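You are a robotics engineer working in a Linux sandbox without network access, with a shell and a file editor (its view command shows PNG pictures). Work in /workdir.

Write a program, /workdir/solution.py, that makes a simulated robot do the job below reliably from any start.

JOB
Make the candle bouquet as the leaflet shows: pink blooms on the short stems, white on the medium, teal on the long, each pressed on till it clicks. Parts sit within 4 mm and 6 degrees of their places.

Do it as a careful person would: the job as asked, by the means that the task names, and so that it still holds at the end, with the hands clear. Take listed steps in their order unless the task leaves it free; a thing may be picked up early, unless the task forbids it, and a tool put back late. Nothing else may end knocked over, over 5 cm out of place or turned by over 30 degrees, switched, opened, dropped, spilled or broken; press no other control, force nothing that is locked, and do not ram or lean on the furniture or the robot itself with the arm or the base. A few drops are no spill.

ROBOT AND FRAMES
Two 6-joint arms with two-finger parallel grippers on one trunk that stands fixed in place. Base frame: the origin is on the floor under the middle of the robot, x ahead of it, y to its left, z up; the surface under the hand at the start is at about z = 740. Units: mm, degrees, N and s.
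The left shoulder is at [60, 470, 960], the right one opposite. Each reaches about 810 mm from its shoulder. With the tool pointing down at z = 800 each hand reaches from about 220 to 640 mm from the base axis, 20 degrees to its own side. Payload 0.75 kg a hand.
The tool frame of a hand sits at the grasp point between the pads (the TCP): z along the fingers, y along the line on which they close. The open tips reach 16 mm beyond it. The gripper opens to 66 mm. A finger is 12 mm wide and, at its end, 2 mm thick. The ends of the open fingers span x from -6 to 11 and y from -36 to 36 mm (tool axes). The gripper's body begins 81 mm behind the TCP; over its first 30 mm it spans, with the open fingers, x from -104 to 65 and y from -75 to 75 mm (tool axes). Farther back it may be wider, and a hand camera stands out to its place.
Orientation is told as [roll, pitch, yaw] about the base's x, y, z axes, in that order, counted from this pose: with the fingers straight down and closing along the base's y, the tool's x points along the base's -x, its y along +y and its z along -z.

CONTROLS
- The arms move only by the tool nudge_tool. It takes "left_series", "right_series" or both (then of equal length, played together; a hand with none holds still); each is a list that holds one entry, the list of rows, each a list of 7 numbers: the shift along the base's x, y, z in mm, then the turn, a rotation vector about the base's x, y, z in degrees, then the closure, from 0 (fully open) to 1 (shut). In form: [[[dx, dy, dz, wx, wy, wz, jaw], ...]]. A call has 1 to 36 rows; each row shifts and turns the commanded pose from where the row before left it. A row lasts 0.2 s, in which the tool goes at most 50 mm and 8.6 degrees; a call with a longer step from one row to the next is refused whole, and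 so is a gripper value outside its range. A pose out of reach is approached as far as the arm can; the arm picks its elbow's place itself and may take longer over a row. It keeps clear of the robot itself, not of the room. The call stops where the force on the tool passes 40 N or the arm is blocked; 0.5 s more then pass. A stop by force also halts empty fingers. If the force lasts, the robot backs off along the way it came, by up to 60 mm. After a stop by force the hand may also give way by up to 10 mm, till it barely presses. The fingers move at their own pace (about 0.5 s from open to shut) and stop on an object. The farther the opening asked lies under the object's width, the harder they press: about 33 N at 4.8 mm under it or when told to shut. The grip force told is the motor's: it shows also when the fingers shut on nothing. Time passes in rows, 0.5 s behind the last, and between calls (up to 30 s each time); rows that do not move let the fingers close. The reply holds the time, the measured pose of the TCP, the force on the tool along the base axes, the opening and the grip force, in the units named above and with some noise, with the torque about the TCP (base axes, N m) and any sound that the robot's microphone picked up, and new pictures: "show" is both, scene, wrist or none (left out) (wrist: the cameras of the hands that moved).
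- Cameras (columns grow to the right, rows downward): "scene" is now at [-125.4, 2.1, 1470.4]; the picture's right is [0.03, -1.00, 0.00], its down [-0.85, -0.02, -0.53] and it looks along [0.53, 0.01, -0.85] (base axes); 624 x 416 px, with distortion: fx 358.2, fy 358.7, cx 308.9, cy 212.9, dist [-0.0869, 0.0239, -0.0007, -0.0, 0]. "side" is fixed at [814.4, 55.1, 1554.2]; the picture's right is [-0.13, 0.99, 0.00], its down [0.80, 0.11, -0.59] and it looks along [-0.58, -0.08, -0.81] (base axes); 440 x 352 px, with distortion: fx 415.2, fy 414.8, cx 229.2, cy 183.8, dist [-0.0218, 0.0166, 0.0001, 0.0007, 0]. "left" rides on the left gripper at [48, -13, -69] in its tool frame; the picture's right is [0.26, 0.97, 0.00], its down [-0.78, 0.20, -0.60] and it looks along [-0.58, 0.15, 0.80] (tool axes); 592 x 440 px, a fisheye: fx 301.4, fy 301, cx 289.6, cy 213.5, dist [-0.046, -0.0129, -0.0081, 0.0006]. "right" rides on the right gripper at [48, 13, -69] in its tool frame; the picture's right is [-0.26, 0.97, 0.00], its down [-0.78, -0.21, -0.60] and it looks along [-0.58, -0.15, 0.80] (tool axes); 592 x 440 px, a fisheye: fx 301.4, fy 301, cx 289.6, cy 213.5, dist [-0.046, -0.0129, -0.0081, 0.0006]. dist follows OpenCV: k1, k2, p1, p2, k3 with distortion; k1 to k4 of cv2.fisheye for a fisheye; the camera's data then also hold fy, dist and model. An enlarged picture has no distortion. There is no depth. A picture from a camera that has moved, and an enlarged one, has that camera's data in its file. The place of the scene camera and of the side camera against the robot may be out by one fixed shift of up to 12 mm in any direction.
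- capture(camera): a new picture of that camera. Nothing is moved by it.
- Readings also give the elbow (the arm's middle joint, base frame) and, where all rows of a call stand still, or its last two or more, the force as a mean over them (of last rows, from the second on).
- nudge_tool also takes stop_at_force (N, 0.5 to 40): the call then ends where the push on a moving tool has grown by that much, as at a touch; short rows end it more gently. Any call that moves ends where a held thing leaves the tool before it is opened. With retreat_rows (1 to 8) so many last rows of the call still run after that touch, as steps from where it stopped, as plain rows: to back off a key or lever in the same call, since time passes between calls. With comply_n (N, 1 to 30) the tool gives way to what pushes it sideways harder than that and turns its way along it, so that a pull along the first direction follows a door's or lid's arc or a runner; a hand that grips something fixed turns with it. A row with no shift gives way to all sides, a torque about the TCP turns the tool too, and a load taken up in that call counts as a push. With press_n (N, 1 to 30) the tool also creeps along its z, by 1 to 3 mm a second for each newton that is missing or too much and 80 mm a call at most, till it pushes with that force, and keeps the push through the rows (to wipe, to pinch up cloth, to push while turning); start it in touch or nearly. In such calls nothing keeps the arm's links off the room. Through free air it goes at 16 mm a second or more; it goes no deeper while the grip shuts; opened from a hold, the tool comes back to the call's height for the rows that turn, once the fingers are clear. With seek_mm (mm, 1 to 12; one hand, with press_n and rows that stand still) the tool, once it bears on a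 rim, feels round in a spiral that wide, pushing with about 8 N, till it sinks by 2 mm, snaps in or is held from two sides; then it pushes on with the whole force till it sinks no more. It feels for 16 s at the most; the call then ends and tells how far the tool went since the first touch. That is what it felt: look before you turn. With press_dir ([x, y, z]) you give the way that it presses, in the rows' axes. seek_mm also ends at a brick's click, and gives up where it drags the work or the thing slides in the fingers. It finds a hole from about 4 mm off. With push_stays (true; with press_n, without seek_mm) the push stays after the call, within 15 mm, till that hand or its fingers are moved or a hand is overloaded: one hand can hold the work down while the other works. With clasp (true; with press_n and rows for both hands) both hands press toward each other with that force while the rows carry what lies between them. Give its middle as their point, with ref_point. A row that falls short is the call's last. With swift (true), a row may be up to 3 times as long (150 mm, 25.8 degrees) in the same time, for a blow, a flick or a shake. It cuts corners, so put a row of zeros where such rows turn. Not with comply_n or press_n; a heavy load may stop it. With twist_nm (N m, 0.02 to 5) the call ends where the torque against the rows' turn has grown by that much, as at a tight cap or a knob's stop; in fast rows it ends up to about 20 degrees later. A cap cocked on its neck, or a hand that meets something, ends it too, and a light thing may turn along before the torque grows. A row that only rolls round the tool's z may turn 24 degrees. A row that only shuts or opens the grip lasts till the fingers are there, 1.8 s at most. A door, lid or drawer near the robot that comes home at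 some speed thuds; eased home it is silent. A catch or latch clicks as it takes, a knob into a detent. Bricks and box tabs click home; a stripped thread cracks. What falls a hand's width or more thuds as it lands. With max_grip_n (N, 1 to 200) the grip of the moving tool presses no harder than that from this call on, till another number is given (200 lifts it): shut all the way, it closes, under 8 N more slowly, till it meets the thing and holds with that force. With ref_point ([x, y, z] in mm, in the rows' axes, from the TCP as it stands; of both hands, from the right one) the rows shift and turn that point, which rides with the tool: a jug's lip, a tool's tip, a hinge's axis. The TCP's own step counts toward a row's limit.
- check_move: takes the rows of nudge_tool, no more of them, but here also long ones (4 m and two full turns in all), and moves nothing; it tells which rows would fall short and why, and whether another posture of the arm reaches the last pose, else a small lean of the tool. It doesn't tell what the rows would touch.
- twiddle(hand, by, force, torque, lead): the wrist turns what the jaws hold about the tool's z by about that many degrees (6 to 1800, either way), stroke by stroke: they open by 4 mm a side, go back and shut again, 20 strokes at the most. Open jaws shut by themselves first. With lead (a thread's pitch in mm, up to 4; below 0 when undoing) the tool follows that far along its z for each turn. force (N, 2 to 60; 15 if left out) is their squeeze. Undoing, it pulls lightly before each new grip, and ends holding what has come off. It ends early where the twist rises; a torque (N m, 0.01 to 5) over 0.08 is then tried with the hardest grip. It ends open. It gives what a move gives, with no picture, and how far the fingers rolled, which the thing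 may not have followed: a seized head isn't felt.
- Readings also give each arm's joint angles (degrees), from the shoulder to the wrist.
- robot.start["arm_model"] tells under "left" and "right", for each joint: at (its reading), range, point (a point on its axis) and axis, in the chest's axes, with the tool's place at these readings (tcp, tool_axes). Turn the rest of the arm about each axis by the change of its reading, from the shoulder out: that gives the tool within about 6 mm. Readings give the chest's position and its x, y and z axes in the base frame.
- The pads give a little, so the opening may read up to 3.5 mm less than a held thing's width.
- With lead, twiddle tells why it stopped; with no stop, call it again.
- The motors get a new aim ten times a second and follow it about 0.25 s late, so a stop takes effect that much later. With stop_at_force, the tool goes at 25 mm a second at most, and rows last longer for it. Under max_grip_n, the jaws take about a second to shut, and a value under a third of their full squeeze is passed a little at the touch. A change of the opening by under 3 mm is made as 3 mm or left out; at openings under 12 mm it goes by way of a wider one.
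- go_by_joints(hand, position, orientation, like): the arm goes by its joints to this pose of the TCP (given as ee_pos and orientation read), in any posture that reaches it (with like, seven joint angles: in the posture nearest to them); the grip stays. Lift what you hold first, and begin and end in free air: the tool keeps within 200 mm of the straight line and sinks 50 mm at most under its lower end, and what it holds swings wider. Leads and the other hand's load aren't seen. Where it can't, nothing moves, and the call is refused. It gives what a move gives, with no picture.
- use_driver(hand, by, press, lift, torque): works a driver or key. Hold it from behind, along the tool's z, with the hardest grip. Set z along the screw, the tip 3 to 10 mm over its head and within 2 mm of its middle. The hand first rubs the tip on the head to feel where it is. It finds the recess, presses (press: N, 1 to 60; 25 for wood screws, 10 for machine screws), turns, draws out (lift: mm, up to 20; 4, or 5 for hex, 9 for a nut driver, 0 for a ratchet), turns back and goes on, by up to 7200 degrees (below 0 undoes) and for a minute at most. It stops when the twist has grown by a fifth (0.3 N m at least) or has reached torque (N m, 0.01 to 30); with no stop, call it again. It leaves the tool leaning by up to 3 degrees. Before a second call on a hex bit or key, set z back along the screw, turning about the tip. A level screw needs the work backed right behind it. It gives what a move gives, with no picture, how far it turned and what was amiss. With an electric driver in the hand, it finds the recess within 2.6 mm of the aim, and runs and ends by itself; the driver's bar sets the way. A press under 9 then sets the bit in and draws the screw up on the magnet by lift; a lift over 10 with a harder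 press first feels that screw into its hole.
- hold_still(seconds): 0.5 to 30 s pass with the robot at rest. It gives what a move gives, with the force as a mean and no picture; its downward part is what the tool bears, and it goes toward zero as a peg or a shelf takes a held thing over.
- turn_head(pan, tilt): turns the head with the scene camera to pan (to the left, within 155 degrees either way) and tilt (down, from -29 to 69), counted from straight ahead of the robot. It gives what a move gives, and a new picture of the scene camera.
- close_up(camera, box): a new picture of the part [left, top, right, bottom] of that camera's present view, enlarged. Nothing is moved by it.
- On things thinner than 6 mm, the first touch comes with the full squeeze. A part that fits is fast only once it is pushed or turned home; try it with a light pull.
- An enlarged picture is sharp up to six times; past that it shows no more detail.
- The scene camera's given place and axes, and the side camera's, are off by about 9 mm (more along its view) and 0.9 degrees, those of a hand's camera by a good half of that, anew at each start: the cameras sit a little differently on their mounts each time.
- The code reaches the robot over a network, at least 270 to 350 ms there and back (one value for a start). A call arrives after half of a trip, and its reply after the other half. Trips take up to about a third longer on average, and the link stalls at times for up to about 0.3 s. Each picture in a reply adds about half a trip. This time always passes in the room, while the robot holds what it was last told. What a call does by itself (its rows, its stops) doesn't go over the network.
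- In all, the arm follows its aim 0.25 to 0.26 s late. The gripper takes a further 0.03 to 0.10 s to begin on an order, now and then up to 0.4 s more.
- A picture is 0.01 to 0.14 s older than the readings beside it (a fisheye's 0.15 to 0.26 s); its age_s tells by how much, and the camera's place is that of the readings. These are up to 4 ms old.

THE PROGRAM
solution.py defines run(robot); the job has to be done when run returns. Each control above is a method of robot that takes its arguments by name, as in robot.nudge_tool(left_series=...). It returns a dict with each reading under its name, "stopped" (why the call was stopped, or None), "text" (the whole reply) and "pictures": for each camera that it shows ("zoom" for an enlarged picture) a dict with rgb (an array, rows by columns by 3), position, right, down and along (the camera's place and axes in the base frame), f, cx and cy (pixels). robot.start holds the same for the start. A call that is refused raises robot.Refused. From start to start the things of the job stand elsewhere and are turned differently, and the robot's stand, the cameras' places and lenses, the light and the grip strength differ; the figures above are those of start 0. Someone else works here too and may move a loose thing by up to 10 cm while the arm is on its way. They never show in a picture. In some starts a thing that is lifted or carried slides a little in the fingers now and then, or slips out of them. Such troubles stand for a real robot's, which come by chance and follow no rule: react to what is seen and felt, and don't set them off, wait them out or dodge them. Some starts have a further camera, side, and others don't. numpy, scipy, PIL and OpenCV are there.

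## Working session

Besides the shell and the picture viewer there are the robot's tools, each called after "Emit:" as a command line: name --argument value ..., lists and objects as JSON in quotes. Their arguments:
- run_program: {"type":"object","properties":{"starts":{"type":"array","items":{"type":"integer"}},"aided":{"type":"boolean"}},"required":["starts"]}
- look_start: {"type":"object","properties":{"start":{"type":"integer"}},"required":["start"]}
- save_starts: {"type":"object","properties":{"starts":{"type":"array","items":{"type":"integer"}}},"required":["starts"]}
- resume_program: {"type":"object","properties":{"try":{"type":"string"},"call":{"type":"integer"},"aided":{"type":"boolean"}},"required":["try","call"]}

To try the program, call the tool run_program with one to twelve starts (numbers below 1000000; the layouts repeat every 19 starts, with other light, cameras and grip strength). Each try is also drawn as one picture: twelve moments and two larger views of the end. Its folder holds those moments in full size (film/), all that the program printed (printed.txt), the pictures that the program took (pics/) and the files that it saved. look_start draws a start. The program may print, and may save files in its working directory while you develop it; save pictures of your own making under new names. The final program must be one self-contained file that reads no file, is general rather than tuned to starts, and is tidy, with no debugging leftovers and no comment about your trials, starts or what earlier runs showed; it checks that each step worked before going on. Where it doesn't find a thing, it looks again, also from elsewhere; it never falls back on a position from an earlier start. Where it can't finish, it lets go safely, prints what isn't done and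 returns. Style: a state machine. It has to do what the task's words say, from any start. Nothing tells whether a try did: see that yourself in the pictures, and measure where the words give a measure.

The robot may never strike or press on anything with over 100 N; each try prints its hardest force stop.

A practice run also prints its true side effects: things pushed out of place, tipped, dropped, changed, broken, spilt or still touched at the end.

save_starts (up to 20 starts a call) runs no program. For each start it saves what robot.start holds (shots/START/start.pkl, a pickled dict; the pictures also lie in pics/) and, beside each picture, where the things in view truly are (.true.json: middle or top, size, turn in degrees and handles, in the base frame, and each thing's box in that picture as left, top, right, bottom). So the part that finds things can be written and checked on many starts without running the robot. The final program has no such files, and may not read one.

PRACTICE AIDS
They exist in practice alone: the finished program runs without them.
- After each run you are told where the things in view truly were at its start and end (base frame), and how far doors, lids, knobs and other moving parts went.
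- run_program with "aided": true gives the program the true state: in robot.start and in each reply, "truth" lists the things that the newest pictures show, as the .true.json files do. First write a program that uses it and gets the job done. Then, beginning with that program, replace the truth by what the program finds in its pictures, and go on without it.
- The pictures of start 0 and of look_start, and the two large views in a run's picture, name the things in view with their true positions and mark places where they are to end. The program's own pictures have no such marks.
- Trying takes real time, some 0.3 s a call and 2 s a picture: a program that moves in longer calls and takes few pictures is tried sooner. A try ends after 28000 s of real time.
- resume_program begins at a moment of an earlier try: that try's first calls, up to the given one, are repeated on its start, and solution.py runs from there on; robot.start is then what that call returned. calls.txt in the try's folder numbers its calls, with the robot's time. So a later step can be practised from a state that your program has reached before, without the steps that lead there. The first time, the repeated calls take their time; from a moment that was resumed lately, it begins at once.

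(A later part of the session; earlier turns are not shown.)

```bash
cd /workdir && cat src/g_eyes.py src/d_parts.py
```

```text
# ---------------------------------------------------------------- the head and the hands with their cameras

HEAD_TILT = 54.0
FINE_REACHES = [3.0, 2.5, 2.0, 1.2, 0.8, 0.6]


class Head:
    """The scene camera. Once corrected, its frame is the one in which the table is described."""

    def __init__(self, robot):
        self.robot, self.optics, self.view = robot, Optics(), None

    @property
    def eye(self):
        return self.view.cam.p

    def face(self, pan=0.0, tilt=HEAD_TILT):
        self.view = View(self.robot.turn_head(pan=pan, tilt=tilt)["pictures"]["scene"], self.optics)

    def correct(self, seen, true):
        """Moves the camera's assumed place so that a thing seen at one pose lies at the other."""
        cam = true @ seen.inv() @ self.view.cam
        self.optics.mount, self.view.cam = self.optics.mount @ self.view.cam.inv() @ cam, cam

    def zoom(self, points):
        return enlarge(self.robot, "scene", self.view, points, self.optics)

    def panorama(self):
        area = table_grid(20.0, TABLE_Z)
        return stitch([self.zoom(half.reshape(-1, 3)) for half in np.array_split(area, 2, axis=1)], self.optics)


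class Hand(Arm):
    """An arm with its camera. Its readings lean some degrees off the truth; tool is the pose with that lean trimmed away."""

    def __init__(self, robot, name):
        super().__init__(robot, name)
        self.optics, self.trim = Optics(), np.eye(3)
        self.lens = View(robot.start["pictures"][name], Optics()).within(self.pose)
        self.finger_views, self.calibrated = [self.lens], False
        self.part = self.held = None
        self.exits, self.empty_width = [], 0.0

    @property
    def tool(self):
        return Pose(self.pose.p, self.pose.R @ self.trim)

    @property
    def load(self):
        return self.tool @ self.held

    def reading_for(self, tool):
        return Pose(tool.p, tool.R @ self.trim.T)

    def eased(self, tool, azimuth, solids):
        """This pose, leaning a little more toward azimuth or turned aside if the arm's length needs it and the solids leave room."""
        spheres = self.spheres()

        def gaps(pose):
            return np.array([(solid.distance(pose(spheres[:, :3])) - spheres[:, 3]).min() for solid in solids])

        for more, aside in sorted(itertools.product(range(10), range(-12, 13, 3)), key=np.linalg.norm):
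            pose = tool.turned(rot([0, 0, aside]) @ rot(-more * heading(azimuth + 90)))
            if reaches(self.name, self.reading_for(pose)) and np.all(gaps(pose) >= np.minimum(gaps(tool) - 1.5, 12)):
                return pose
        return tool

    def go(self, tool, within=3.0, stride=16.0):
        self.settle(self.reading_for(tool), within, stride)

    def leave(self):
        """Goes out into free air through the poses that were noted for it, the last noted first."""
        while self.exits:
            self.line(self.exits.pop(), 10.0)

    def holds(self, least=1.0):
        """Whether the shut fingers are kept apart by something."""
        return self.opening == 0 and self.width > self.empty_width + least

    def retrim(self, turn):
        self.trim = self.pose.R.T @ turn @ self.tool.R

    def level_by(self, upright):
        """Trims the lean so that a thing seen at this pose stands upright, and gives the thing's pose after that."""
        seen = self.tool.inv() @ upright
        self.retrim(turn_onto(upright.R[:, 2], UP))
        return self.tool @ seen

    def bringing(self, tool, foot, axis=UP):
        """The pose, in about the attitude of tool, that brings the held part's foot to this point and its axis this way."""
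        R = turn_onto(tool.R @ self.held.R[:, 2], axis) @ tool.R
        return Pose(foot - R @ self.held.p, R)

    def spheres(self):
        """Spheres in the tool frame that cover the hand and what it holds."""
        spheres = hand_spheres(self.name, self.width)
        if self.part in STEM_LENGTH:
            heights = np.linspace(3, STEM_LENGTH[self.part] - 8, 12)
            return np.vstack([spheres, np.c_[self.held(np.outer(heights, UP)), np.full(12, 6.0)]])
        return np.vstack([spheres, np.c_[self.held(ring(9, 14, 6)[0]), np.full(6, 15.0)]]) if self.part else spheres

    def look(self):
        return View(self.robot.capture(camera=self.name)["pictures"][self.name], self.optics).within(self.pose @ self.tool.inv())

    def zoom(self, points):
        return enlarge(self.robot, self.name, self.lens, self.tool.inv()(points), self.optics).within(self.pose @ self.tool.inv())

    def calibrate(self):
        """Finds how the camera sits on its mount from the open fingers, seen here and at the places before."""
        self.finger_views.append(View(self.robot.capture(camera=self.name)["pictures"][self.name], Optics()).within(self.pose))
        first = self.finger_views[0]
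        shifts = shifts_across(first, np.zeros(3), 12, 1.5, np.arange(-15, 16, 5))
        start, _ = best_shift(self.finger_views, finger_outlines, [Pose()], shifts, gap=1.0)
        fit = Fit(self.finger_views, finger_outlines, start, [6, 6, 6, 0.6, 0.6, 0.6], [3, 2, 1.2, 0.8, 0.8])
        note("mount", self.name, fit.pose.minus(Pose()), fit.count, fit.share)  # DBG
        if fit.count >= 50:
            self.optics.mount, self.lens, self.calibrated = first.cam.inv() @ fit.pose.inv() @ first.cam, first.within(fit.pose), True


def around(point, radius, low, high):
    """Points that span an upright cylinder."""
    return point + np.vstack([ring(radius, low, 12)[0], ring(radius, high, 12)[0]])


def fit_stem(views, kind, guess, spread, low, high=np.inf, reaches=FINE_REACHES):
    """A stem's fit by its part between two heights; spread is in mm at the middle of that part and in degrees."""
    outlines_from, middle = stem_outlines(STEM_LENGTH[kind], low, high), (low + min(high, STEM_LENGTH[kind])) / 2
    lever = np.eye(6)
    lever[:3, 3:] = np.cross(np.eye(3), -middle * np.radians(guess.R[:, 2])).T
    fit = Fit(views, outlines_from, guess, lever @ np.diag(np.square(spread)) @ lever.T, reaches)
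    note("stem", fit.pose.minus(guess), fit.count, fit.share, np.sqrt(np.diag(fit.covariance)))  # DBG
    sketch("stem", views, fit.pose, outlines_from)  # DBG
    return fit


def best_of(fits):
    """The first fit, unless another is clearly better."""
    return max(fits, key=lambda fit: fit.count * (1.12 if fit is fits[0] else 1.0))


def spot_racked_stem(hand, table, slot):
    """The rough pose of a stem in the rack. It is told from its neighbours by the whole row and the gap before the row's first."""
    view, shifts = hand.look(), shift_grid(46, 2.0, np.arange(-20, 21, 5))

    def match(index, kind, span):
        low = max(STEM_LENGTH[kind] - span, RACK_HEIGHT)
        return shift_matches([view], stem_outlines(STEM_LENGTH[kind], low, spacing=3.0), Pose(table.slot(index)), shifts, 2.8)

    kind, first = table.racked[slot], min(table.racked)
    row = sum(match(index, other, 70) * (1.0 if index == slot else 0.6) for index, other in table.racked.items() if abs(index - slot) <= 2)
    row -= 0.6 * match(first - 1, table.racked[first], 70) + np.sum((shifts / 120) ** 2, axis=1)
    foot = table.slot(slot) + shifts[np.argmax(row)]
    in_line = np.abs((table.slot(slot) + shifts - foot) @ unit(np.cross(UP, foot - view.cam.p))) < 8
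    matches = (row + match(slot, kind, 22)) * in_line
    guess = Pose(table.slot(slot) + shifts[np.argmax(matches)])
    note("rack shift", shifts[np.argmax(matches)], np.max(matches))  # DBG
    fit = fit_stem([view], kind, guess, [10, 10, 10, 3, 3, 1], max(RACK_HEIGHT, STEM_LENGTH[kind] - 80), reaches=[4, 3, 2, 1.5, 1])
    return fit.pose if fit.share > 0.45 else None


def see_stem(hand, kind, guess, low):
    """The exact pose of a stem's upper end, which lies near the guess."""
    length, fits = STEM_LENGTH[kind], []
    view = hand.zoom(guess(around(np.zeros(3), 12, low, length + 5)))
    top = stem_outlines(length, max(low, length - 35), spacing=2.0)
    for reach, depths in ((7, [0]), (18, [-8, 0, 8])):
        start, _ = best_shift([view], top, [guess], shifts_across(view, guess([0, 0, length - 12]), reach, 1.0, depths), gap=1.5)
        fits.append(fit_stem([view], kind, start, [4, 4, 4, 2, 2, 1], low))
        if fits[0].share > 0.8:
            break
    fit = best_of(fits)
    return fit.pose if fit.share > 0.45 else None


def spot_planted_stem(hand, kind, guess):
    """The pose of a planted stem whose top lies somewhere below the hand."""
    length = STEM_LENGTH[kind]
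    view = hand.zoom(guess(around(np.zeros(3), 35, length - 55, length + 10)))
    top = stem_outlines(length, length - 35, spacing=2.0)
    guess, _ = best_shift([view], top, [guess], shift_grid(28, 1.5, np.arange(-16, 17, 4)), gap=1.5)
    fit = fit_stem([view], kind, guess, [6, 6, 6, 3, 3, 1], length - 52)
    return fit.pose if fit.share > 0.5 else None


def stem_stands(view, kind, foot):
    length = STEM_LENGTH[kind]
    shifts = shifts_across(view, foot + length * UP, 10, 1.0)
    return best_shift([view], stem_outlines(length, length - 40), [Pose(foot)], shifts, gap=1.2)[1] > 0.7


def fit_bloom(view, outlines_from, guess, spread):
    lever = np.eye(6)
    lever[:3, 3:] = np.cross(np.eye(3), -DISC_HEIGHT * np.radians(guess.R[:, 2])).T
    fit = Fit([view], outlines_from, guess, lever @ np.diag(np.square(spread)) @ lever.T, [2.5, 1.5, 1.0, 0.6, 0.4, 0.4])
    note("bloom", fit.pose.minus(guess), fit.count, fit.share, np.sqrt(np.diag(fit.covariance)))  # DBG
    sketch("bloom", [view], fit.pose, outlines_from)  # DBG
    return fit


def see_bloom(hand, colour, foot, reach):
    """The exact pose of an upright bloom that stands within reach mm of this point."""
    view = hand.zoom(around(foot, reach + BLOOM_RADIUS, 10, WICK_HEIGHT))
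    feet = foot + shifts_across(view, foot + DISC_HEIGHT * UP, reach, 1.0)
    likeness = bloom_likeness(view, colour, feet)
    if likeness.max() < 0.3:
        return None
    guess = Pose(feet[likeness.argmax()])
    shifts = shifts_across(view, guess.p + DISC_HEIGHT * UP, 4, 0.5, np.linspace(-0.6, 0.6, 7) * reach)
    outlines_from = bloom_outlines if angle_between(view.cam.p - guess.p - DISC_HEIGHT * UP, UP) > 66 else disc_outlines
    guess, _ = best_shift([view], outlines_from, [guess], shifts, gap=0.8)
    fit = fit_bloom(view, outlines_from, guess, [8, 8, 8, 4, 4, 1])
    return fit.pose if fit.share > 0.45 else None


def see_held_bloom(hand):
    """Measures how the bloom lies between the fingers, where it may have slid or swung."""
    guesses = [hand.tool @ Pose(R=rot([0, swing, 0])) @ hand.held for swing in (0, -5, 5, -10, 10, -16, 16)]
    slides = np.array([(x, 0, z) for x in np.arange(-12, 13) for z in np.arange(-12, 13)]) @ hand.tool.R.T
    view = hand.zoom(hand.load(around(np.zeros(3), 24, -6, WICK_HEIGHT)))
    guess, _ = best_shift([view], bloom_outlines, guesses, slides, gap=0.8)
    fit = fit_bloom(view, bloom_outlines, guess, [3, 3, 3, 3, 3, 1])
    if fit.share > 0.35:
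        note("held change", (hand.tool.inv() @ fit.pose).minus(hand.held))  # DBG
        hand.held = hand.tool.inv() @ fit.pose
    return fit.share > 0.35
# ---------------------------------------------------------------- the parts' shapes

TABLE_Z = 740.0
PLANTER_HALF, PLANTER_HEIGHT, HOLE_PITCH, HOLE_DEPTH = 60.0, 60.0, 36.0, 40.0
STRIPE_TOP, STRIPE_BOTTOM, STRIPE_HALF = -23.5, -39.5, 60.4
HOLES = np.array([[0, 0, 0], [1, 1, 0], [-1, 1, 0], [-1, -1, 0], [1, -1, 0]]) * HOLE_PITCH
DIAGONALS = ([1, 3], [2, 4])
PLAIN_TOP = np.array([(x, y, 0) for x in (-50, -18, 18, 50) for y in (-50, -18, 18, 50)])
STEM_LENGTH = {"short": 94.0, "medium": 124.0, "long": 154.0}
BLOOM_FOR = {"short": "pink", "medium": "white", "long": "teal"}
PEG_LENGTH = 9.0
RACK_ORDER, RACK_PITCH, RACK_FLOOR, SLOT_DEPTH = ("short", "short", "medium", "medium", "long"), 45.3, 5.0, 25.0
RACK_HEIGHT = RACK_FLOOR + SLOT_DEPTH + 10.0  # with some room over it
BLOOM_RADIUS, DISC_HEIGHT, WICK_HEIGHT = 23.0, 25.5, 34.0
DISC_PROFILE = [(24.4, 6.36), (25.8, 6.07), (26.7, 0.8)]
CALYX_PROFILE = [(0.0, 13.55), (10.0, 18.1), (10.5, 21.0), (18.0, 23.0)]
LEAFLET_HALF, LEAFLET_HEIGHT, LEAFLET_LEAN = 210.0, 282.0, 20.0


def finger_outlines(eye):
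    """Silhouette edges of the two open fingers in the tool frame."""
    outlines = []
    for side in (-1, 1):
        near, far, base, outer, flank = (np.array([x, side * (y + FULL_OPENING / 2), z]) for x, y, z in (
            (4.65, 0, 16), (-4.65, 0, 16), (-15, 0, -32.8), (4.65, 2.2, 16), (12.5, 19.1, -22.8)))
        edges = [(outer, flank, 16, (1, side, 1)), (near, far, 8, (0, -side, 1)), (far, base, 16, (-1, -side, 0))]
        for a, b, count, outward in edges[:2] if side * eye[1] > 0 else edges:
            outlines.append(straight_edge(a + 0.1 * (b - a), b - 0.1 * (b - a), count, outward, eye, "dark"))
    return outlines


def stem_outlines(length, low=-np.inf, high=np.inf, spacing=1.5):
    """A stem's frame has its origin at the foot."""
    collar = [(length - 16, 3), (length - 11, 6.92), (length - 9, 6.92), (length - 8.99, 3)]
    profile = [(0, 1.2), (4, 3), *collar, (length - 2, 3), (length, 2)]
    return lambda eye: [silhouette(profile, eye, "green", spacing, low, high)]


def disc_outlines(eye):
    """The yellow middle of a bloom. A bloom's frame has its origin at the mouth of the socket."""
    return [silhouette(DISC_PROFILE, eye, "gold", spacing=0.6)]


def bloom_outlines(eye):
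    return disc_outlines(eye) + [silhouette(CALYX_PROFILE, eye, "green", spacing=1.0, high=7.0)]


def planter_outlines(free_holes=()):
    """The planter's frame has its origin in the middle of the top."""

    def outlines_from(eye):
        outlines, half = [], PLANTER_HALF
        faces = [heading(90 * k) for k in range(4)]
        facing = [(eye - half * n) @ n / np.linalg.norm(eye - half * n) for n in faces]
        for k, n in enumerate(faces):
            t = np.cross(UP, n)
            a, b = half * n - 0.94 * half * t, half * n + 0.94 * half * t
            if facing[k] < -0.02:
                outlines.append(straight_edge(a, b, 24, n - UP * 1e-3, eye, "white"))
            if facing[k] > 0.12:
                outlines.append(straight_edge(a, b, 16, -UP, eye, "white", "white", step=-1))
                for z, outward in ((STRIPE_TOP, UP), (STRIPE_BOTTOM, -UP)):
                    shift = z * UP + (STRIPE_HALF - half) * n
                    outlines.append(straight_edge(a + shift, b + shift, 20, outward, eye, "teal", "white"))
                for side in (-1, 1):
                    if facing[(k + side) % 4] < -0.02:
                        corner = half * (n + side * t)
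                        for top, bottom, colour in ((0, STRIPE_TOP, "white"), (STRIPE_TOP, STRIPE_BOTTOM, "teal")):
                            outlines.append(straight_edge(corner + (top - 2) * UP, corner + (bottom + 2) * UP, 6, side * t, eye, colour))
        for hole in HOLES[list(free_holes)]:
            sight = unit(eye - hole)
            if sight[2] > 0.55:
                rim, radial = ring(3.3, -2.0, 14)
                seen = (radial @ sight < 0.1) | (sight[2] > 0.76)
                outlines.append(Outline(hole + rim[seen], radial[seen], "any", "white", step=1))
        return outlines

    return outlines_from


def leaflet_outlines(eye):
    """The foot of the leaflet's face. Its frame lies in the middle of that edge, with x pointing away from the reader."""
    slant, end = rot([0, LEAFLET_LEAN, 0])[:, 2], np.array([0, LEAFLET_HALF, 0])
    return [straight_edge(-0.97 * end, 0.97 * end, 30, (-1, 0, 0), eye, "white")] + [
        straight_edge(side * end + 8 * slant, side * end + 70 * slant, 6, side * end, eye, "white") for side in (-1, 1)]


class Solid:
    """Room that a thing takes up: a box with these half sizes, grown sideways by radius."""

    def __init__(self, pose, half, radius=0.0):
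        self.pose, self.half, self.radius = pose, np.array(half, np.float32), radius

    def distance(self, points):
        over = np.abs((points - self.pose.p.astype(np.float32)) @ self.pose.R.astype(np.float32)) - self.half
        x, y, z = over[..., 0], over[..., 1], over[..., 2]
        side = np.hypot(np.maximum(x, 0), np.maximum(y, 0)) + np.minimum(np.maximum(x, y), 0) - self.radius
        return np.hypot(np.maximum(side, 0), np.maximum(z, 0)) + np.minimum(np.maximum(side, z), 0)

    def hides(self, points, eye, margin=1.0):
        """Whether it stands between each point and the eye."""
        steps, points = np.arange(8.0, 420.0, 6.0)[:, None], np.asarray(points)[..., None, :]
        between = steps[:, 0] < np.linalg.norm(eye - points, axis=-1)
        return np.any((self.distance(points + steps * unit(eye - points)) < margin) & between, axis=-1)


def column(foot, height, radius):
    return Solid(Pose(foot + UP * height / 2), (0, 0, height / 2), radius)


def bloom_solids(foot):
    return [column(foot, 22, BLOOM_RADIUS), column(foot, 29, 13)]


def beam(a, b, radius):
    return Solid(Pose((a + b) / 2, turn_onto(UP, b - a)), (0, 0, np.linalg.norm(b - a) / 2 + radius / 2), radius)


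def arm_solids(hand, pose):
    """Room that an arm takes up with its tool at this pose."""
    wrist, elbow = wrist_of(pose), elbow_of(hand, inverse(hand, pose))
    return [Solid(pose @ Pose([0, 0, -12]), (12, 38, 28)), Solid(pose @ Pose([18, 0, -72]), (46, 75, 33)),
            Solid(pose @ Pose([-38, 0, -125]), (72, 30, 22)), beam(pose([0, 0, -120]), wrist, 40),
            beam(wrist, elbow, 42), beam(elbow, SHOULDER[hand], 50)]


def hand_spheres(hand, opening):
    """Rows of x, y, z and radius in the tool frame that cover a hand."""
    finger = [(0, 1, 12, 5), (3, 3, 2, 5.5), (4, 7, -9, 7.5), (5, 11, -22, 10), (9, 15, -38, 14), (12, 20, -58, 17), (10, 25, -74, 17)]
    spheres = [(across, side * (opening / 2 + y), z, r) for x, y, z, r in finger for across in sorted({-x, x}) for side in (-1, 1)]
    spheres += [(x, y, -93, 16) for x in (-9, 9) for y in np.linspace(-62, 62, 6)]
    camera = -13 * SIDE[hand]
    spheres += [(48, camera, -69, 12), (53, camera, -82, 14), (32, camera, -88, 12)]
    spheres += [(-85, 8, -120, 28), (-85, -8, -120, 28), (-45, 0, -115, 20)]
    return np.array(spheres + [(-4, 0, z, 36) for z in (-125, -160, -195)])


def swept_spheres(hand, spheres, poses, q):
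    """Centres and radii of these spheres of the hand, and of some along the forearm, at each of many poses."""
    wrist = wrist_of(poses)[..., None, :]
    forearm = wrist + np.array([0.15, 0.3, 0.5])[:, None] * (elbow_of(hand, q)[..., None, :] - wrist)
    centres = np.concatenate([poses.p[..., None, :] + spheres[..., :3] @ np.swapaxes(poses.R, -1, -2), forearm], axis=-2)
    return centres.astype(np.float32), np.r_[np.atleast_2d(spheres[..., 3])[0], 36, 36, 36].astype(np.float32)
```

```bash
cd /workdir && cat src/c_vision.py src/e_scene.py
```

```text
# ---------------------------------------------------------------- pictures and outline fitting


class Optics:
    """What is learnt of a camera: how it sits on its mount, and the gains that take away its colour cast."""

    def __init__(self):
        self.mount, self.gains = Pose(), np.ones(3, np.float32)

    def balance(self, view, white_points):
        pixels = view.project(white_points)
        colours = view.sample(view.rgb, pixels)[view.shows(pixels)]
        colours = colours[(colours / self.gains).max(axis=1) < 250]
        if len(colours) >= 4:
            self.gains = np.clip(self.gains * np.median(colours[:, 1:2] / np.maximum(colours, 1), axis=0), 0.85, 1.15).astype(np.float32)


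class View:
    """A picture with its camera. Points are in the frame of that camera's readings."""

    def __init__(self, picture, optics):
        self.picture = picture
        self.cam = Pose(picture["position"], np.array([picture["right"], picture["down"], picture["along"]]).T) @ optics.mount
        self.rgb = cv2.GaussianBlur(np.asarray(picture["rgb"], np.float32) * optics.gains, (0, 0), 0.7)
        self.size = np.array(self.rgb.shape[1::-1])
        self.focal = np.array([picture["f"], picture.get("fy", picture["f"])])
        self.centre = np.array([picture["cx"], picture["cy"]])
        self.fisheye = picture.get("model") == "fisheye"
        self.dist = np.array(picture.get("dist", np.zeros(5)), float)
        self.hsv, self.tints = cv2.split(cv2.cvtColor(self.rgb, cv2.COLOR_RGB2HSV)), {}

    def within(self, pose):
        """The same picture, with points counted in the frame of that pose."""
        view = copy.copy(self)
        view.cam = pose.inv() @ self.cam
        return view

    def bend(self, v):
        """The lens's stretch at angle v (fisheye) or at radius v."""
        k = self.dist[:4] if self.fisheye else [self.dist[0], self.dist[1], self.dist[4]]
        return 1 + sum(c * v ** (2 * i + 2) for i, c in enumerate(k))

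    def project(self, points):
        X = (np.asarray(points, float) - self.cam.p) @ self.cam.R
        r = np.hypot(X[..., 0], X[..., 1]) + 1e-9
        v = np.minimum(np.arctan2(r, X[..., 2]), 1.3) if self.fisheye else np.minimum(r / np.maximum(X[..., 2], 1e-3), 5.0)
        return X[..., :2] * (v * self.bend(v) / r)[..., None] * self.focal + self.centre

    def shows(self, pixels, margin=2):
        inside = np.all((pixels >= margin) & (pixels < self.size - 1 - margin), axis=-1)
        return inside & (np.linalg.norm(pixels - self.centre, axis=-1) < 0.96 * self.focal[0]) if self.fisheye else inside

    def sample(self, image, pixels):
        where = [pixels[..., 1], pixels[..., 0]]
        if image.ndim == 2:
            return map_coordinates(image, where, order=1, mode="nearest")
        return np.stack([map_coordinates(image[..., c], where, order=1, mode="nearest") for c in range(3)], axis=-1)

    def tint(self, name):
        """How well each pixel matches a colour, from 0 to 1."""
        if name not in self.tints:
            hue, saturation, value = self.hsv
            if name == "any":
                match = np.ones_like(hue)
            elif name == "dark":
                match = ramp(value, 110, 70) * ramp(value * saturation, 35, 22)
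            elif name == "white":
                match = ramp(saturation, 0.36, 0.26) * ramp(value, 45, 75)
            else:
                middle, spread, least = HUES[name]
                match = ramp(np.abs(wrap(hue - middle)), spread + 5, spread - 5) * ramp(saturation, 0.75 * least, 1.25 * least)
                match *= ramp(value * saturation, 3, 8)
            self.tints[name] = match.astype(np.float32)
        return self.tints[name]

    def tint_at(self, name, points):
        pixels = self.project(points)
        return self.sample(self.tint(name), pixels) * self.shows(pixels, 0)


HUES = {"green": (104, 46, 0.12), "teal": (183, 22, 0.35), "pink": (340, 22, 0.25), "yellow": (47, 13, 0.50), "gold": (45, 25, 0.48)}


def ramp(x, zero, one):
    return np.clip((x - zero) / (one - zero), 0, 1)


class Outline:
    """Edge points of a thing in its own frame, each with a direction pointing out of the coloured side."""

    def __init__(self, points, outward, inside, outside=None, step=0):
        self.points, self.outward = np.asarray(points, float), np.broadcast_to(outward, np.shape(points))
        self.inside, self.outside, self.step = inside, outside, step


def straight_edge(a, b, count, outward, eye, *colours, **options):
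    points = np.linspace(a, b, count)
    across = unit(np.cross(np.subtract(b, a), points - eye))
    return Outline(points, across * np.sign(across @ np.asarray(outward, float))[:, None], *colours, **options)


def ring(radius, z, count):
    angles = np.arange(count) * 2 * np.pi / count
    radial = np.c_[np.cos(angles), np.sin(angles), np.zeros(count)]
    return radius * radial + z * UP, radial


def silhouette(profile, eye, colour, spacing=1.5, low=-np.inf, high=np.inf):
    """The outline, seen from eye, of a solid turned about z; profile lists (z, radius) upward."""
    profile = np.asarray(profile, float)
    points, tangents = [], []
    for (z0, r0), (z1, r1) in zip(profile, profile[1:]):
        count = max(1, int(np.hypot(z1 - z0, r1 - r0) / spacing))
        z = z0 + (np.arange(count) + 0.5) / count * (z1 - z0)
        slope = (r1 - r0) / max(z1 - z0, 1e-6)
        r = r0 + slope * (z - z0)
        cosine = (r + slope * (eye[2] - z)) / np.hypot(eye[0], eye[1])
        for side in (-1, 1):
            angle = np.arctan2(eye[1], eye[0]) + side * np.arccos(np.clip(cosine, -1, 1))
            radial = np.c_[np.cos(angle), np.sin(angle), 0 * z]
            points.append((radial * r[:, None] + z[:, None] * UP)[np.abs(cosine) < 1])
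            tangents.append((radial * slope + UP)[np.abs(cosine) < 1])
    for z, r in profile:
        rim, radial = ring(r, z, max(16, int(2 * np.pi * r / min(spacing, 1.0))))
        points.append(rim)
        tangents.append(np.cross(UP, radial))
    points, tangents = np.vstack(points), np.vstack(tangents)
    sight = unit(points - eye)
    across = unit(np.cross(tangents, sight))
    depth = np.linspace(-1, 1, 161) ** 3 * 3 * profile[:, 1].max()

    def blocked(through):
        probe = through[:, None] + sight[:, None] * depth[None, :, None]
        solid = np.interp(probe[..., 2], profile[:, 0], profile[:, 1], left=-1, right=-1)
        return (np.hypot(probe[..., 0], probe[..., 1]) < solid).any(axis=1)

    ahead, behind = blocked(points + 0.06 * across), blocked(points - 0.25 * across)
    behind_near, ahead_far = blocked(points - 0.06 * across), blocked(points + 0.25 * across)
    sign = (behind & ~ahead).astype(float) - (ahead_far & ~behind_near)
    keep = (sign != 0) & (points[:, 2] >= low) & (points[:, 2] <= high)
    return Outline(points[keep], (across * sign[:, None])[keep], colour)


def image_normals(view, pose, outline):
    points = pose(outline.points)
    pixels = view.project(points)
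    outward = outline.outward @ pose.R.T
    along = view.project(points + 0.1 * unit(np.cross(outward, points - view.cam.p))) - pixels
    normals = unit(along[:, ::-1] * [1, -1])
    scale = np.sum((view.project(points + 0.1 * outward) - pixels) * normals, axis=1) / 0.1
    return pixels, normals * np.sign(scale)[:, None], np.maximum(np.abs(scale), 1e-3)


def edge_match(view, outline, inner, outer):
    """How much the colours at these pixels look like the two sides of the outline."""
    match = view.sample(view.tint(outline.inside), inner)
    if outline.outside:
        return match * view.sample(view.tint(outline.outside), outer)
    return match * (1 - view.sample(view.tint(outline.inside), outer))


def find_edges(view, pose, outline, reach):
    """Searches across the outline for its edge, up to reach mm. Gives pixels, normals, px per mm and found flags."""
    pixels, normals, scale = image_normals(view, pose, outline)
    half = float(np.clip(reach * np.median(scale), 2.0, 60.0))
    offsets = np.arange(-half - 1, half + 1.01, 0.5)
    line = pixels[:, None] + offsets[None, :, None] * normals[:, None]
    rgb = view.sample(view.rgb, line)
    change = rgb[:, 2:] - rgb[:, :-2]
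    slope = np.linalg.norm(change, axis=-1)
    if outline.step:
        slope = slope * (outline.step * change.sum(axis=-1) > 0)
    gap = (np.maximum(2.2, 0.45 * scale)[:, None] * normals)[:, None]
    match = edge_match(view, outline, line[:, 1:-1] - gap, line[:, 1:-1] + gap)
    peak = (slope[:, 1:-1] >= slope[:, :-2]) & (slope[:, 1:-1] > slope[:, 2:])
    strength = slope[:, 1:-1] / (np.linalg.norm(rgb[:, 2:-2], axis=-1) + 40)
    score = peak * match[:, 1:-1] * np.minimum(strength, 0.2) ** 0.7 * (strength > 0.012) * (1 - 0.4 * (offsets[2:-2] / half) ** 2)
    best, rows = score.argmax(axis=1) + 1, np.arange(len(pixels))
    a, b, c = slope[rows, best - 1], slope[rows, best], slope[rows, best + 1]
    offset = offsets[best + 1] + 0.25 * np.clip((c - a) / np.maximum(2 * b - a - c, 1e-6), -1, 1)
    edges = pixels + offset[:, None] * normals
    shown = view.shows(pixels, 3)
    return edges, normals, scale, shown & view.shows(edges, 3) & (score.max(axis=1) > 0) & (match[rows, best] > 0.3), shown


class Fit:
    """A thing's pose fitted to its outlines in some pictures, from a guess with a given spread or covariance."""

    def __init__(self, views, outlines_from, guess, spread, reaches):
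        self.pose = guess
        self.covariance = np.diag(np.square(spread)) if np.ndim(spread) == 1 else spread
        self.count, self.share = 0, 0.0
        prior = np.linalg.inv(self.covariance)
        for reach in reaches:
            residuals, jacobians, noises, shown_count = [], [], [], 0
            for view in views:
                for outline in outlines_from(self.pose.inv()(view.cam.p)):
                    if not len(outline.points):
                        continue
                    edges, normals, scale, found, shown = find_edges(view, self.pose, outline, reach)
                    shown_count += shown.sum()
                    points, edges, normals, scale = outline.points[found], edges[found], normals[found], scale[found]

                    def misfit(x):
                        return np.sum((view.project(self.pose.nudged(x)(points)) - edges) * normals, axis=1) / scale

                    residuals.append(misfit(np.zeros(6)))
                    jacobians.append(np.array([(misfit(0.05 * e) - residuals[-1]) / 0.05 for e in np.eye(6)]).T)
                    noises.append(np.hypot(0.35 / scale, 0.06))
            if sum(len(r) for r in residuals) < 6:
                self.count, self.share = 0, 0.0
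                return
            r, J, noise = np.concatenate(residuals), np.vstack(jacobians), np.concatenate(noises)
            drift, x = self.pose.minus(guess), np.zeros(6)
            for width in reach * np.array([0.6, 0.4, 0.3, 0.2, 0.15, 0.12, 0.1, 0.1]):
                sigma = np.maximum(noise, width)
                weight = 0.25 / sigma**2 / (1 + ((r + J @ x) / (1.5 * sigma)) ** 2) ** 2
                information = J.T @ (J * weight[:, None]) + prior
                x = -np.linalg.solve(information, J.T @ (weight * r) + prior @ drift)
            self.pose, self.covariance = self.pose.nudged(x), np.linalg.inv(information)
            self.count = int(np.sum(np.abs(r + J @ x) < 3 * noise))
            self.share = self.count / max(shown_count, 1)


def shift_matches(views, outlines_from, guess, shifts, gap):
    """How well the outlines match the pictures' colours, from 0 to 1, for each shift of the guess; gap is the tolerance in mm."""
    total, count = np.zeros(len(shifts)), 0
    for view in views:
        for outline in outlines_from(guess.inv()(view.cam.p)):
            if outline.step or not len(outline.points):
                continue
            pixels, normals, scale = image_normals(view, guess, outline)
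            count += view.shows(pixels).sum()
            pixels, aside = view.project(guess(outline.points)[None] + shifts[:, None]), normals * np.maximum(gap * scale, 2.0)[:, None]
            total += np.sum(edge_match(view, outline, pixels - aside, pixels + aside) * view.shows(pixels), axis=1)
    return total / max(count, 1)


def best_shift(views, outlines_from, guesses, shifts, gap=2.0):
    """The best matching pose among the shifted guesses, and its match. Of two nearly as good, the smaller shift wins."""
    matches = np.array([shift_matches(views, outlines_from, guess, shifts, gap) for guess in guesses])
    sizes = np.sum(shifts**2, axis=1)
    guess, shift = np.unravel_index(np.argmax(matches - 0.06 * sizes / max(sizes.max(), 1.0)), matches.shape)
    return guesses[guess].shifted(shifts[shift]), matches[guess, shift]


def shift_grid(reach, step, heights=(0,)):
    """Level shifts within a circle, at some heights."""
    grid = np.arange(-(reach // step), reach // step + 1) * step
    shifts = np.stack(np.meshgrid(grid, grid, heights), axis=-1).reshape(-1, 3).astype(float)
    return shifts[np.hypot(shifts[:, 0], shifts[:, 1]) <= reach]


def shifts_across(view, point, reach, step, depths=(0,)):
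    """A grid of shifts across the line of sight to a point, at some depths along it."""
    return shift_grid(reach, step, depths) @ turn_onto(view.cam.R[:, 2], point - view.cam.p).dot(view.cam.R).T


def enlarge(robot, camera, view, points, optics, margin=8.0):
    """A close-up of the part of a camera's view that holds these points."""
    pixels = np.clip(view.project(points), 0, view.size - 1)
    shape = np.ones(2) if view.fisheye else view.size / view.size[0]
    half = shape * np.clip(np.max((np.ptp(pixels, axis=0) / 2 + margin) / shape), view.size[0] / 12, np.min(view.size / shape) / 2)
    middle = np.clip((pixels.min(axis=0) + pixels.max(axis=0)) / 2, half, view.size - half)
    box = np.round(np.r_[middle - half, middle + half]).astype(int)
    return View(robot.close_up(camera=camera, box=box.tolist())["pictures"]["zoom"], optics)


def stitch(views, optics):
    """One picture made of close-ups of the same camera."""
    focal = min(view.focal[0] for view in views)
    low = np.min([-view.centre * focal / view.focal for view in views], axis=0)
    size = (np.max([(view.size - view.centre) * focal / view.focal for view in views], axis=0) - low).astype(int)
    canvas = np.zeros((size[1], size[0], 3), np.uint8)
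    for view in views:
        scale = focal / view.focal
        cv2.warpAffine(np.ascontiguousarray(view.picture["rgb"], np.uint8), np.c_[np.diag(scale), -view.centre * scale - low],
                       canvas.shape[1::-1], canvas, cv2.INTER_LINEAR, cv2.BORDER_TRANSPARENT)
    return View(dict(views[0].picture, rgb=canvas, f=focal, fy=focal, cx=-low[0], cy=-low[1]), optics)


# ---------------------------------------------------------------- finding things on the table

WORK_AREA = np.array([[170.0, -520.0], [720.0, 420.0]])


def table_grid(step, z):
    axes = [np.arange(low, high, step) for low, high in WORK_AREA.T]
    return np.stack(np.meshgrid(*axes, [z], indexing="ij"), axis=-1)[:, :, 0]


def best_placement(view, outlines_from, places, yaws):
    """The upright pose among these places and yaws whose outlines match best, and that match."""
    middle = places.mean(axis=0)
    return best_shift([view], outlines_from, [Pose(middle, rot([0, 0, yaw])) for yaw in yaws], places - middle, gap=4.0)


def find_leaflet(view):
    places = table_grid(7.0, TABLE_Z).reshape(-1, 3)
    places = places[(places[:, 0] > 400) & (np.abs(places[:, 1]) < 320)]
    pose, match = best_placement(view, leaflet_outlines, places, np.arange(-33, 34, 1.5))
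    return pose if match > 0.35 else None


def find_planter(view):
    """The planter's rough pose: a white top of its size with the teal stripe on the side that faces the camera."""
    places = table_grid(4.0, TABLE_Z + PLANTER_HEIGHT).reshape(-1, 3)
    top = view.tint_at("white", places[:, None] + ring(45, 0, 10)[0]).mean(axis=1)
    near = unit((view.cam.p - places) * [1, 1, 0])
    stripe = view.tint_at("teal", places[:, None] + near[:, None] * np.arange(55, 95, 5)[:, None] - 31 * UP).max(axis=1)
    best, best_match = None, 0.3
    places = places[(top > 0.55) & (stripe > 0.4)]
    while len(places):
        group = np.linalg.norm(places - places[0], axis=1) < 130
        pose, match = best_placement(view, planter_outlines(), places[group], np.arange(0, 90, 3.0))
        if match > best_match:
            best, best_match = pose, match
        places = places[~group]
    return best


def fit_planter(view, guess, free_holes, reach, tilt):
    """The planter's exact pose in one camera's frame, if it lies within reach mm and about tilt degrees of the guess."""
    outlines_from = planter_outlines(free_holes)
    if reach:
        guesses = [guess.turned(rot([0, 0, turn])) for turn in (-4, 0, 4)]
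        guess, _ = best_shift([view], outlines_from, guesses, shifts_across(view, guess.p, reach, 2.5, (-14, 0, 14)), gap=3.0)
    fit = Fit([view], outlines_from, guess, [12, 12, 12, tilt, tilt, 4], [6, 4, 3, 2, 1.5, 1, 1] if reach else [3, 2, 1.2, 1])
    note("planter", fit.pose.minus(guess), fit.count, fit.share)  # DBG
    sketch("planter", [view], fit.pose, outlines_from)  # DBG
    return fit.pose if fit.share > 0.3 and fit.count >= 40 else None


def find_rack(view):
    """The pose of the full rack: its origin at the first stem's foot, x along the row."""
    step = 3.0
    feet = table_grid(step, TABLE_Z + RACK_FLOOR)
    across = unit(np.cross(UP, feet - view.cam.p))

    def green(height, aside=0.0):
        return view.tint_at("green", feet + height * UP + aside * across)

    likeness = {}
    for kind, length in STEM_LENGTH.items():
        shaft = np.mean([green(z) for z in np.linspace(RACK_HEIGHT, length - 3, 8)], axis=0)
        collar = green(length - 10, 4.5) * green(length - 10, -4.5)
        likeness[kind] = shaft * (1 + collar) * (1 - 0.3 * green(length + 12)) * (1 - 0.5 * green(length - 30, 9) * green(length - 30, -9))
    cells = np.array(np.unravel_index(np.argsort(likeness[RACK_ORDER[-1]], axis=None)[-400:], feet.shape[:2]))
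    yaws = np.arange(0, 360, 1.0)
    pitch = np.array([heading(yaw)[:2] for yaw in yaws]).T * RACK_PITCH / step
    total = sum(map_coordinates(likeness[kind], cells[:, :, None] - k * pitch[:, None], order=1)
                for k, kind in enumerate(RACK_ORDER[::-1])) / len(RACK_ORDER)
    cell, turn = np.unravel_index(total.argmax(), total.shape)
    origin = feet[tuple(cells[:, cell])] - heading(yaws[turn]) * RACK_PITCH * (len(RACK_ORDER) - 1)
    return Pose(origin, rot([0, 0, yaws[turn]])) if total.max() > 0.6 else None


def bloom_likeness(view, colour, feet):
    """How much an upright bloom of this colour seems to stand at each of these points, from 0 to 1."""
    disc = view.tint_at("yellow", feet[:, None] + ring(3.2, DISC_HEIGHT, 6)[0]).mean(axis=1)
    return disc * view.tint_at(colour, feet[:, None] + ring(11.0, DISC_HEIGHT - 1, 12)[0]).mean(axis=1)


def find_blooms(view):
    """Colour and foot of each upright bloom that seems to stand on the table, the clearest first."""
    feet = table_grid(2.0, TABLE_Z).reshape(-1, 3)
    feet = feet[view.tint_at("yellow", feet + DISC_HEIGHT * UP) > 0.3]
    colours = list(BLOOM_FOR.values())
    likeness = np.array([bloom_likeness(view, colour, feet) for colour in colours])
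    found = []
    while likeness.size and likeness.max() > 0.35:
        colour, index = np.unravel_index(likeness.argmax(), likeness.shape)
        found.append((colours[colour], feet[index]))
        likeness[:, np.linalg.norm(feet - feet[index], axis=1) < 1.6 * BLOOM_RADIUS] = 0
    return found
```

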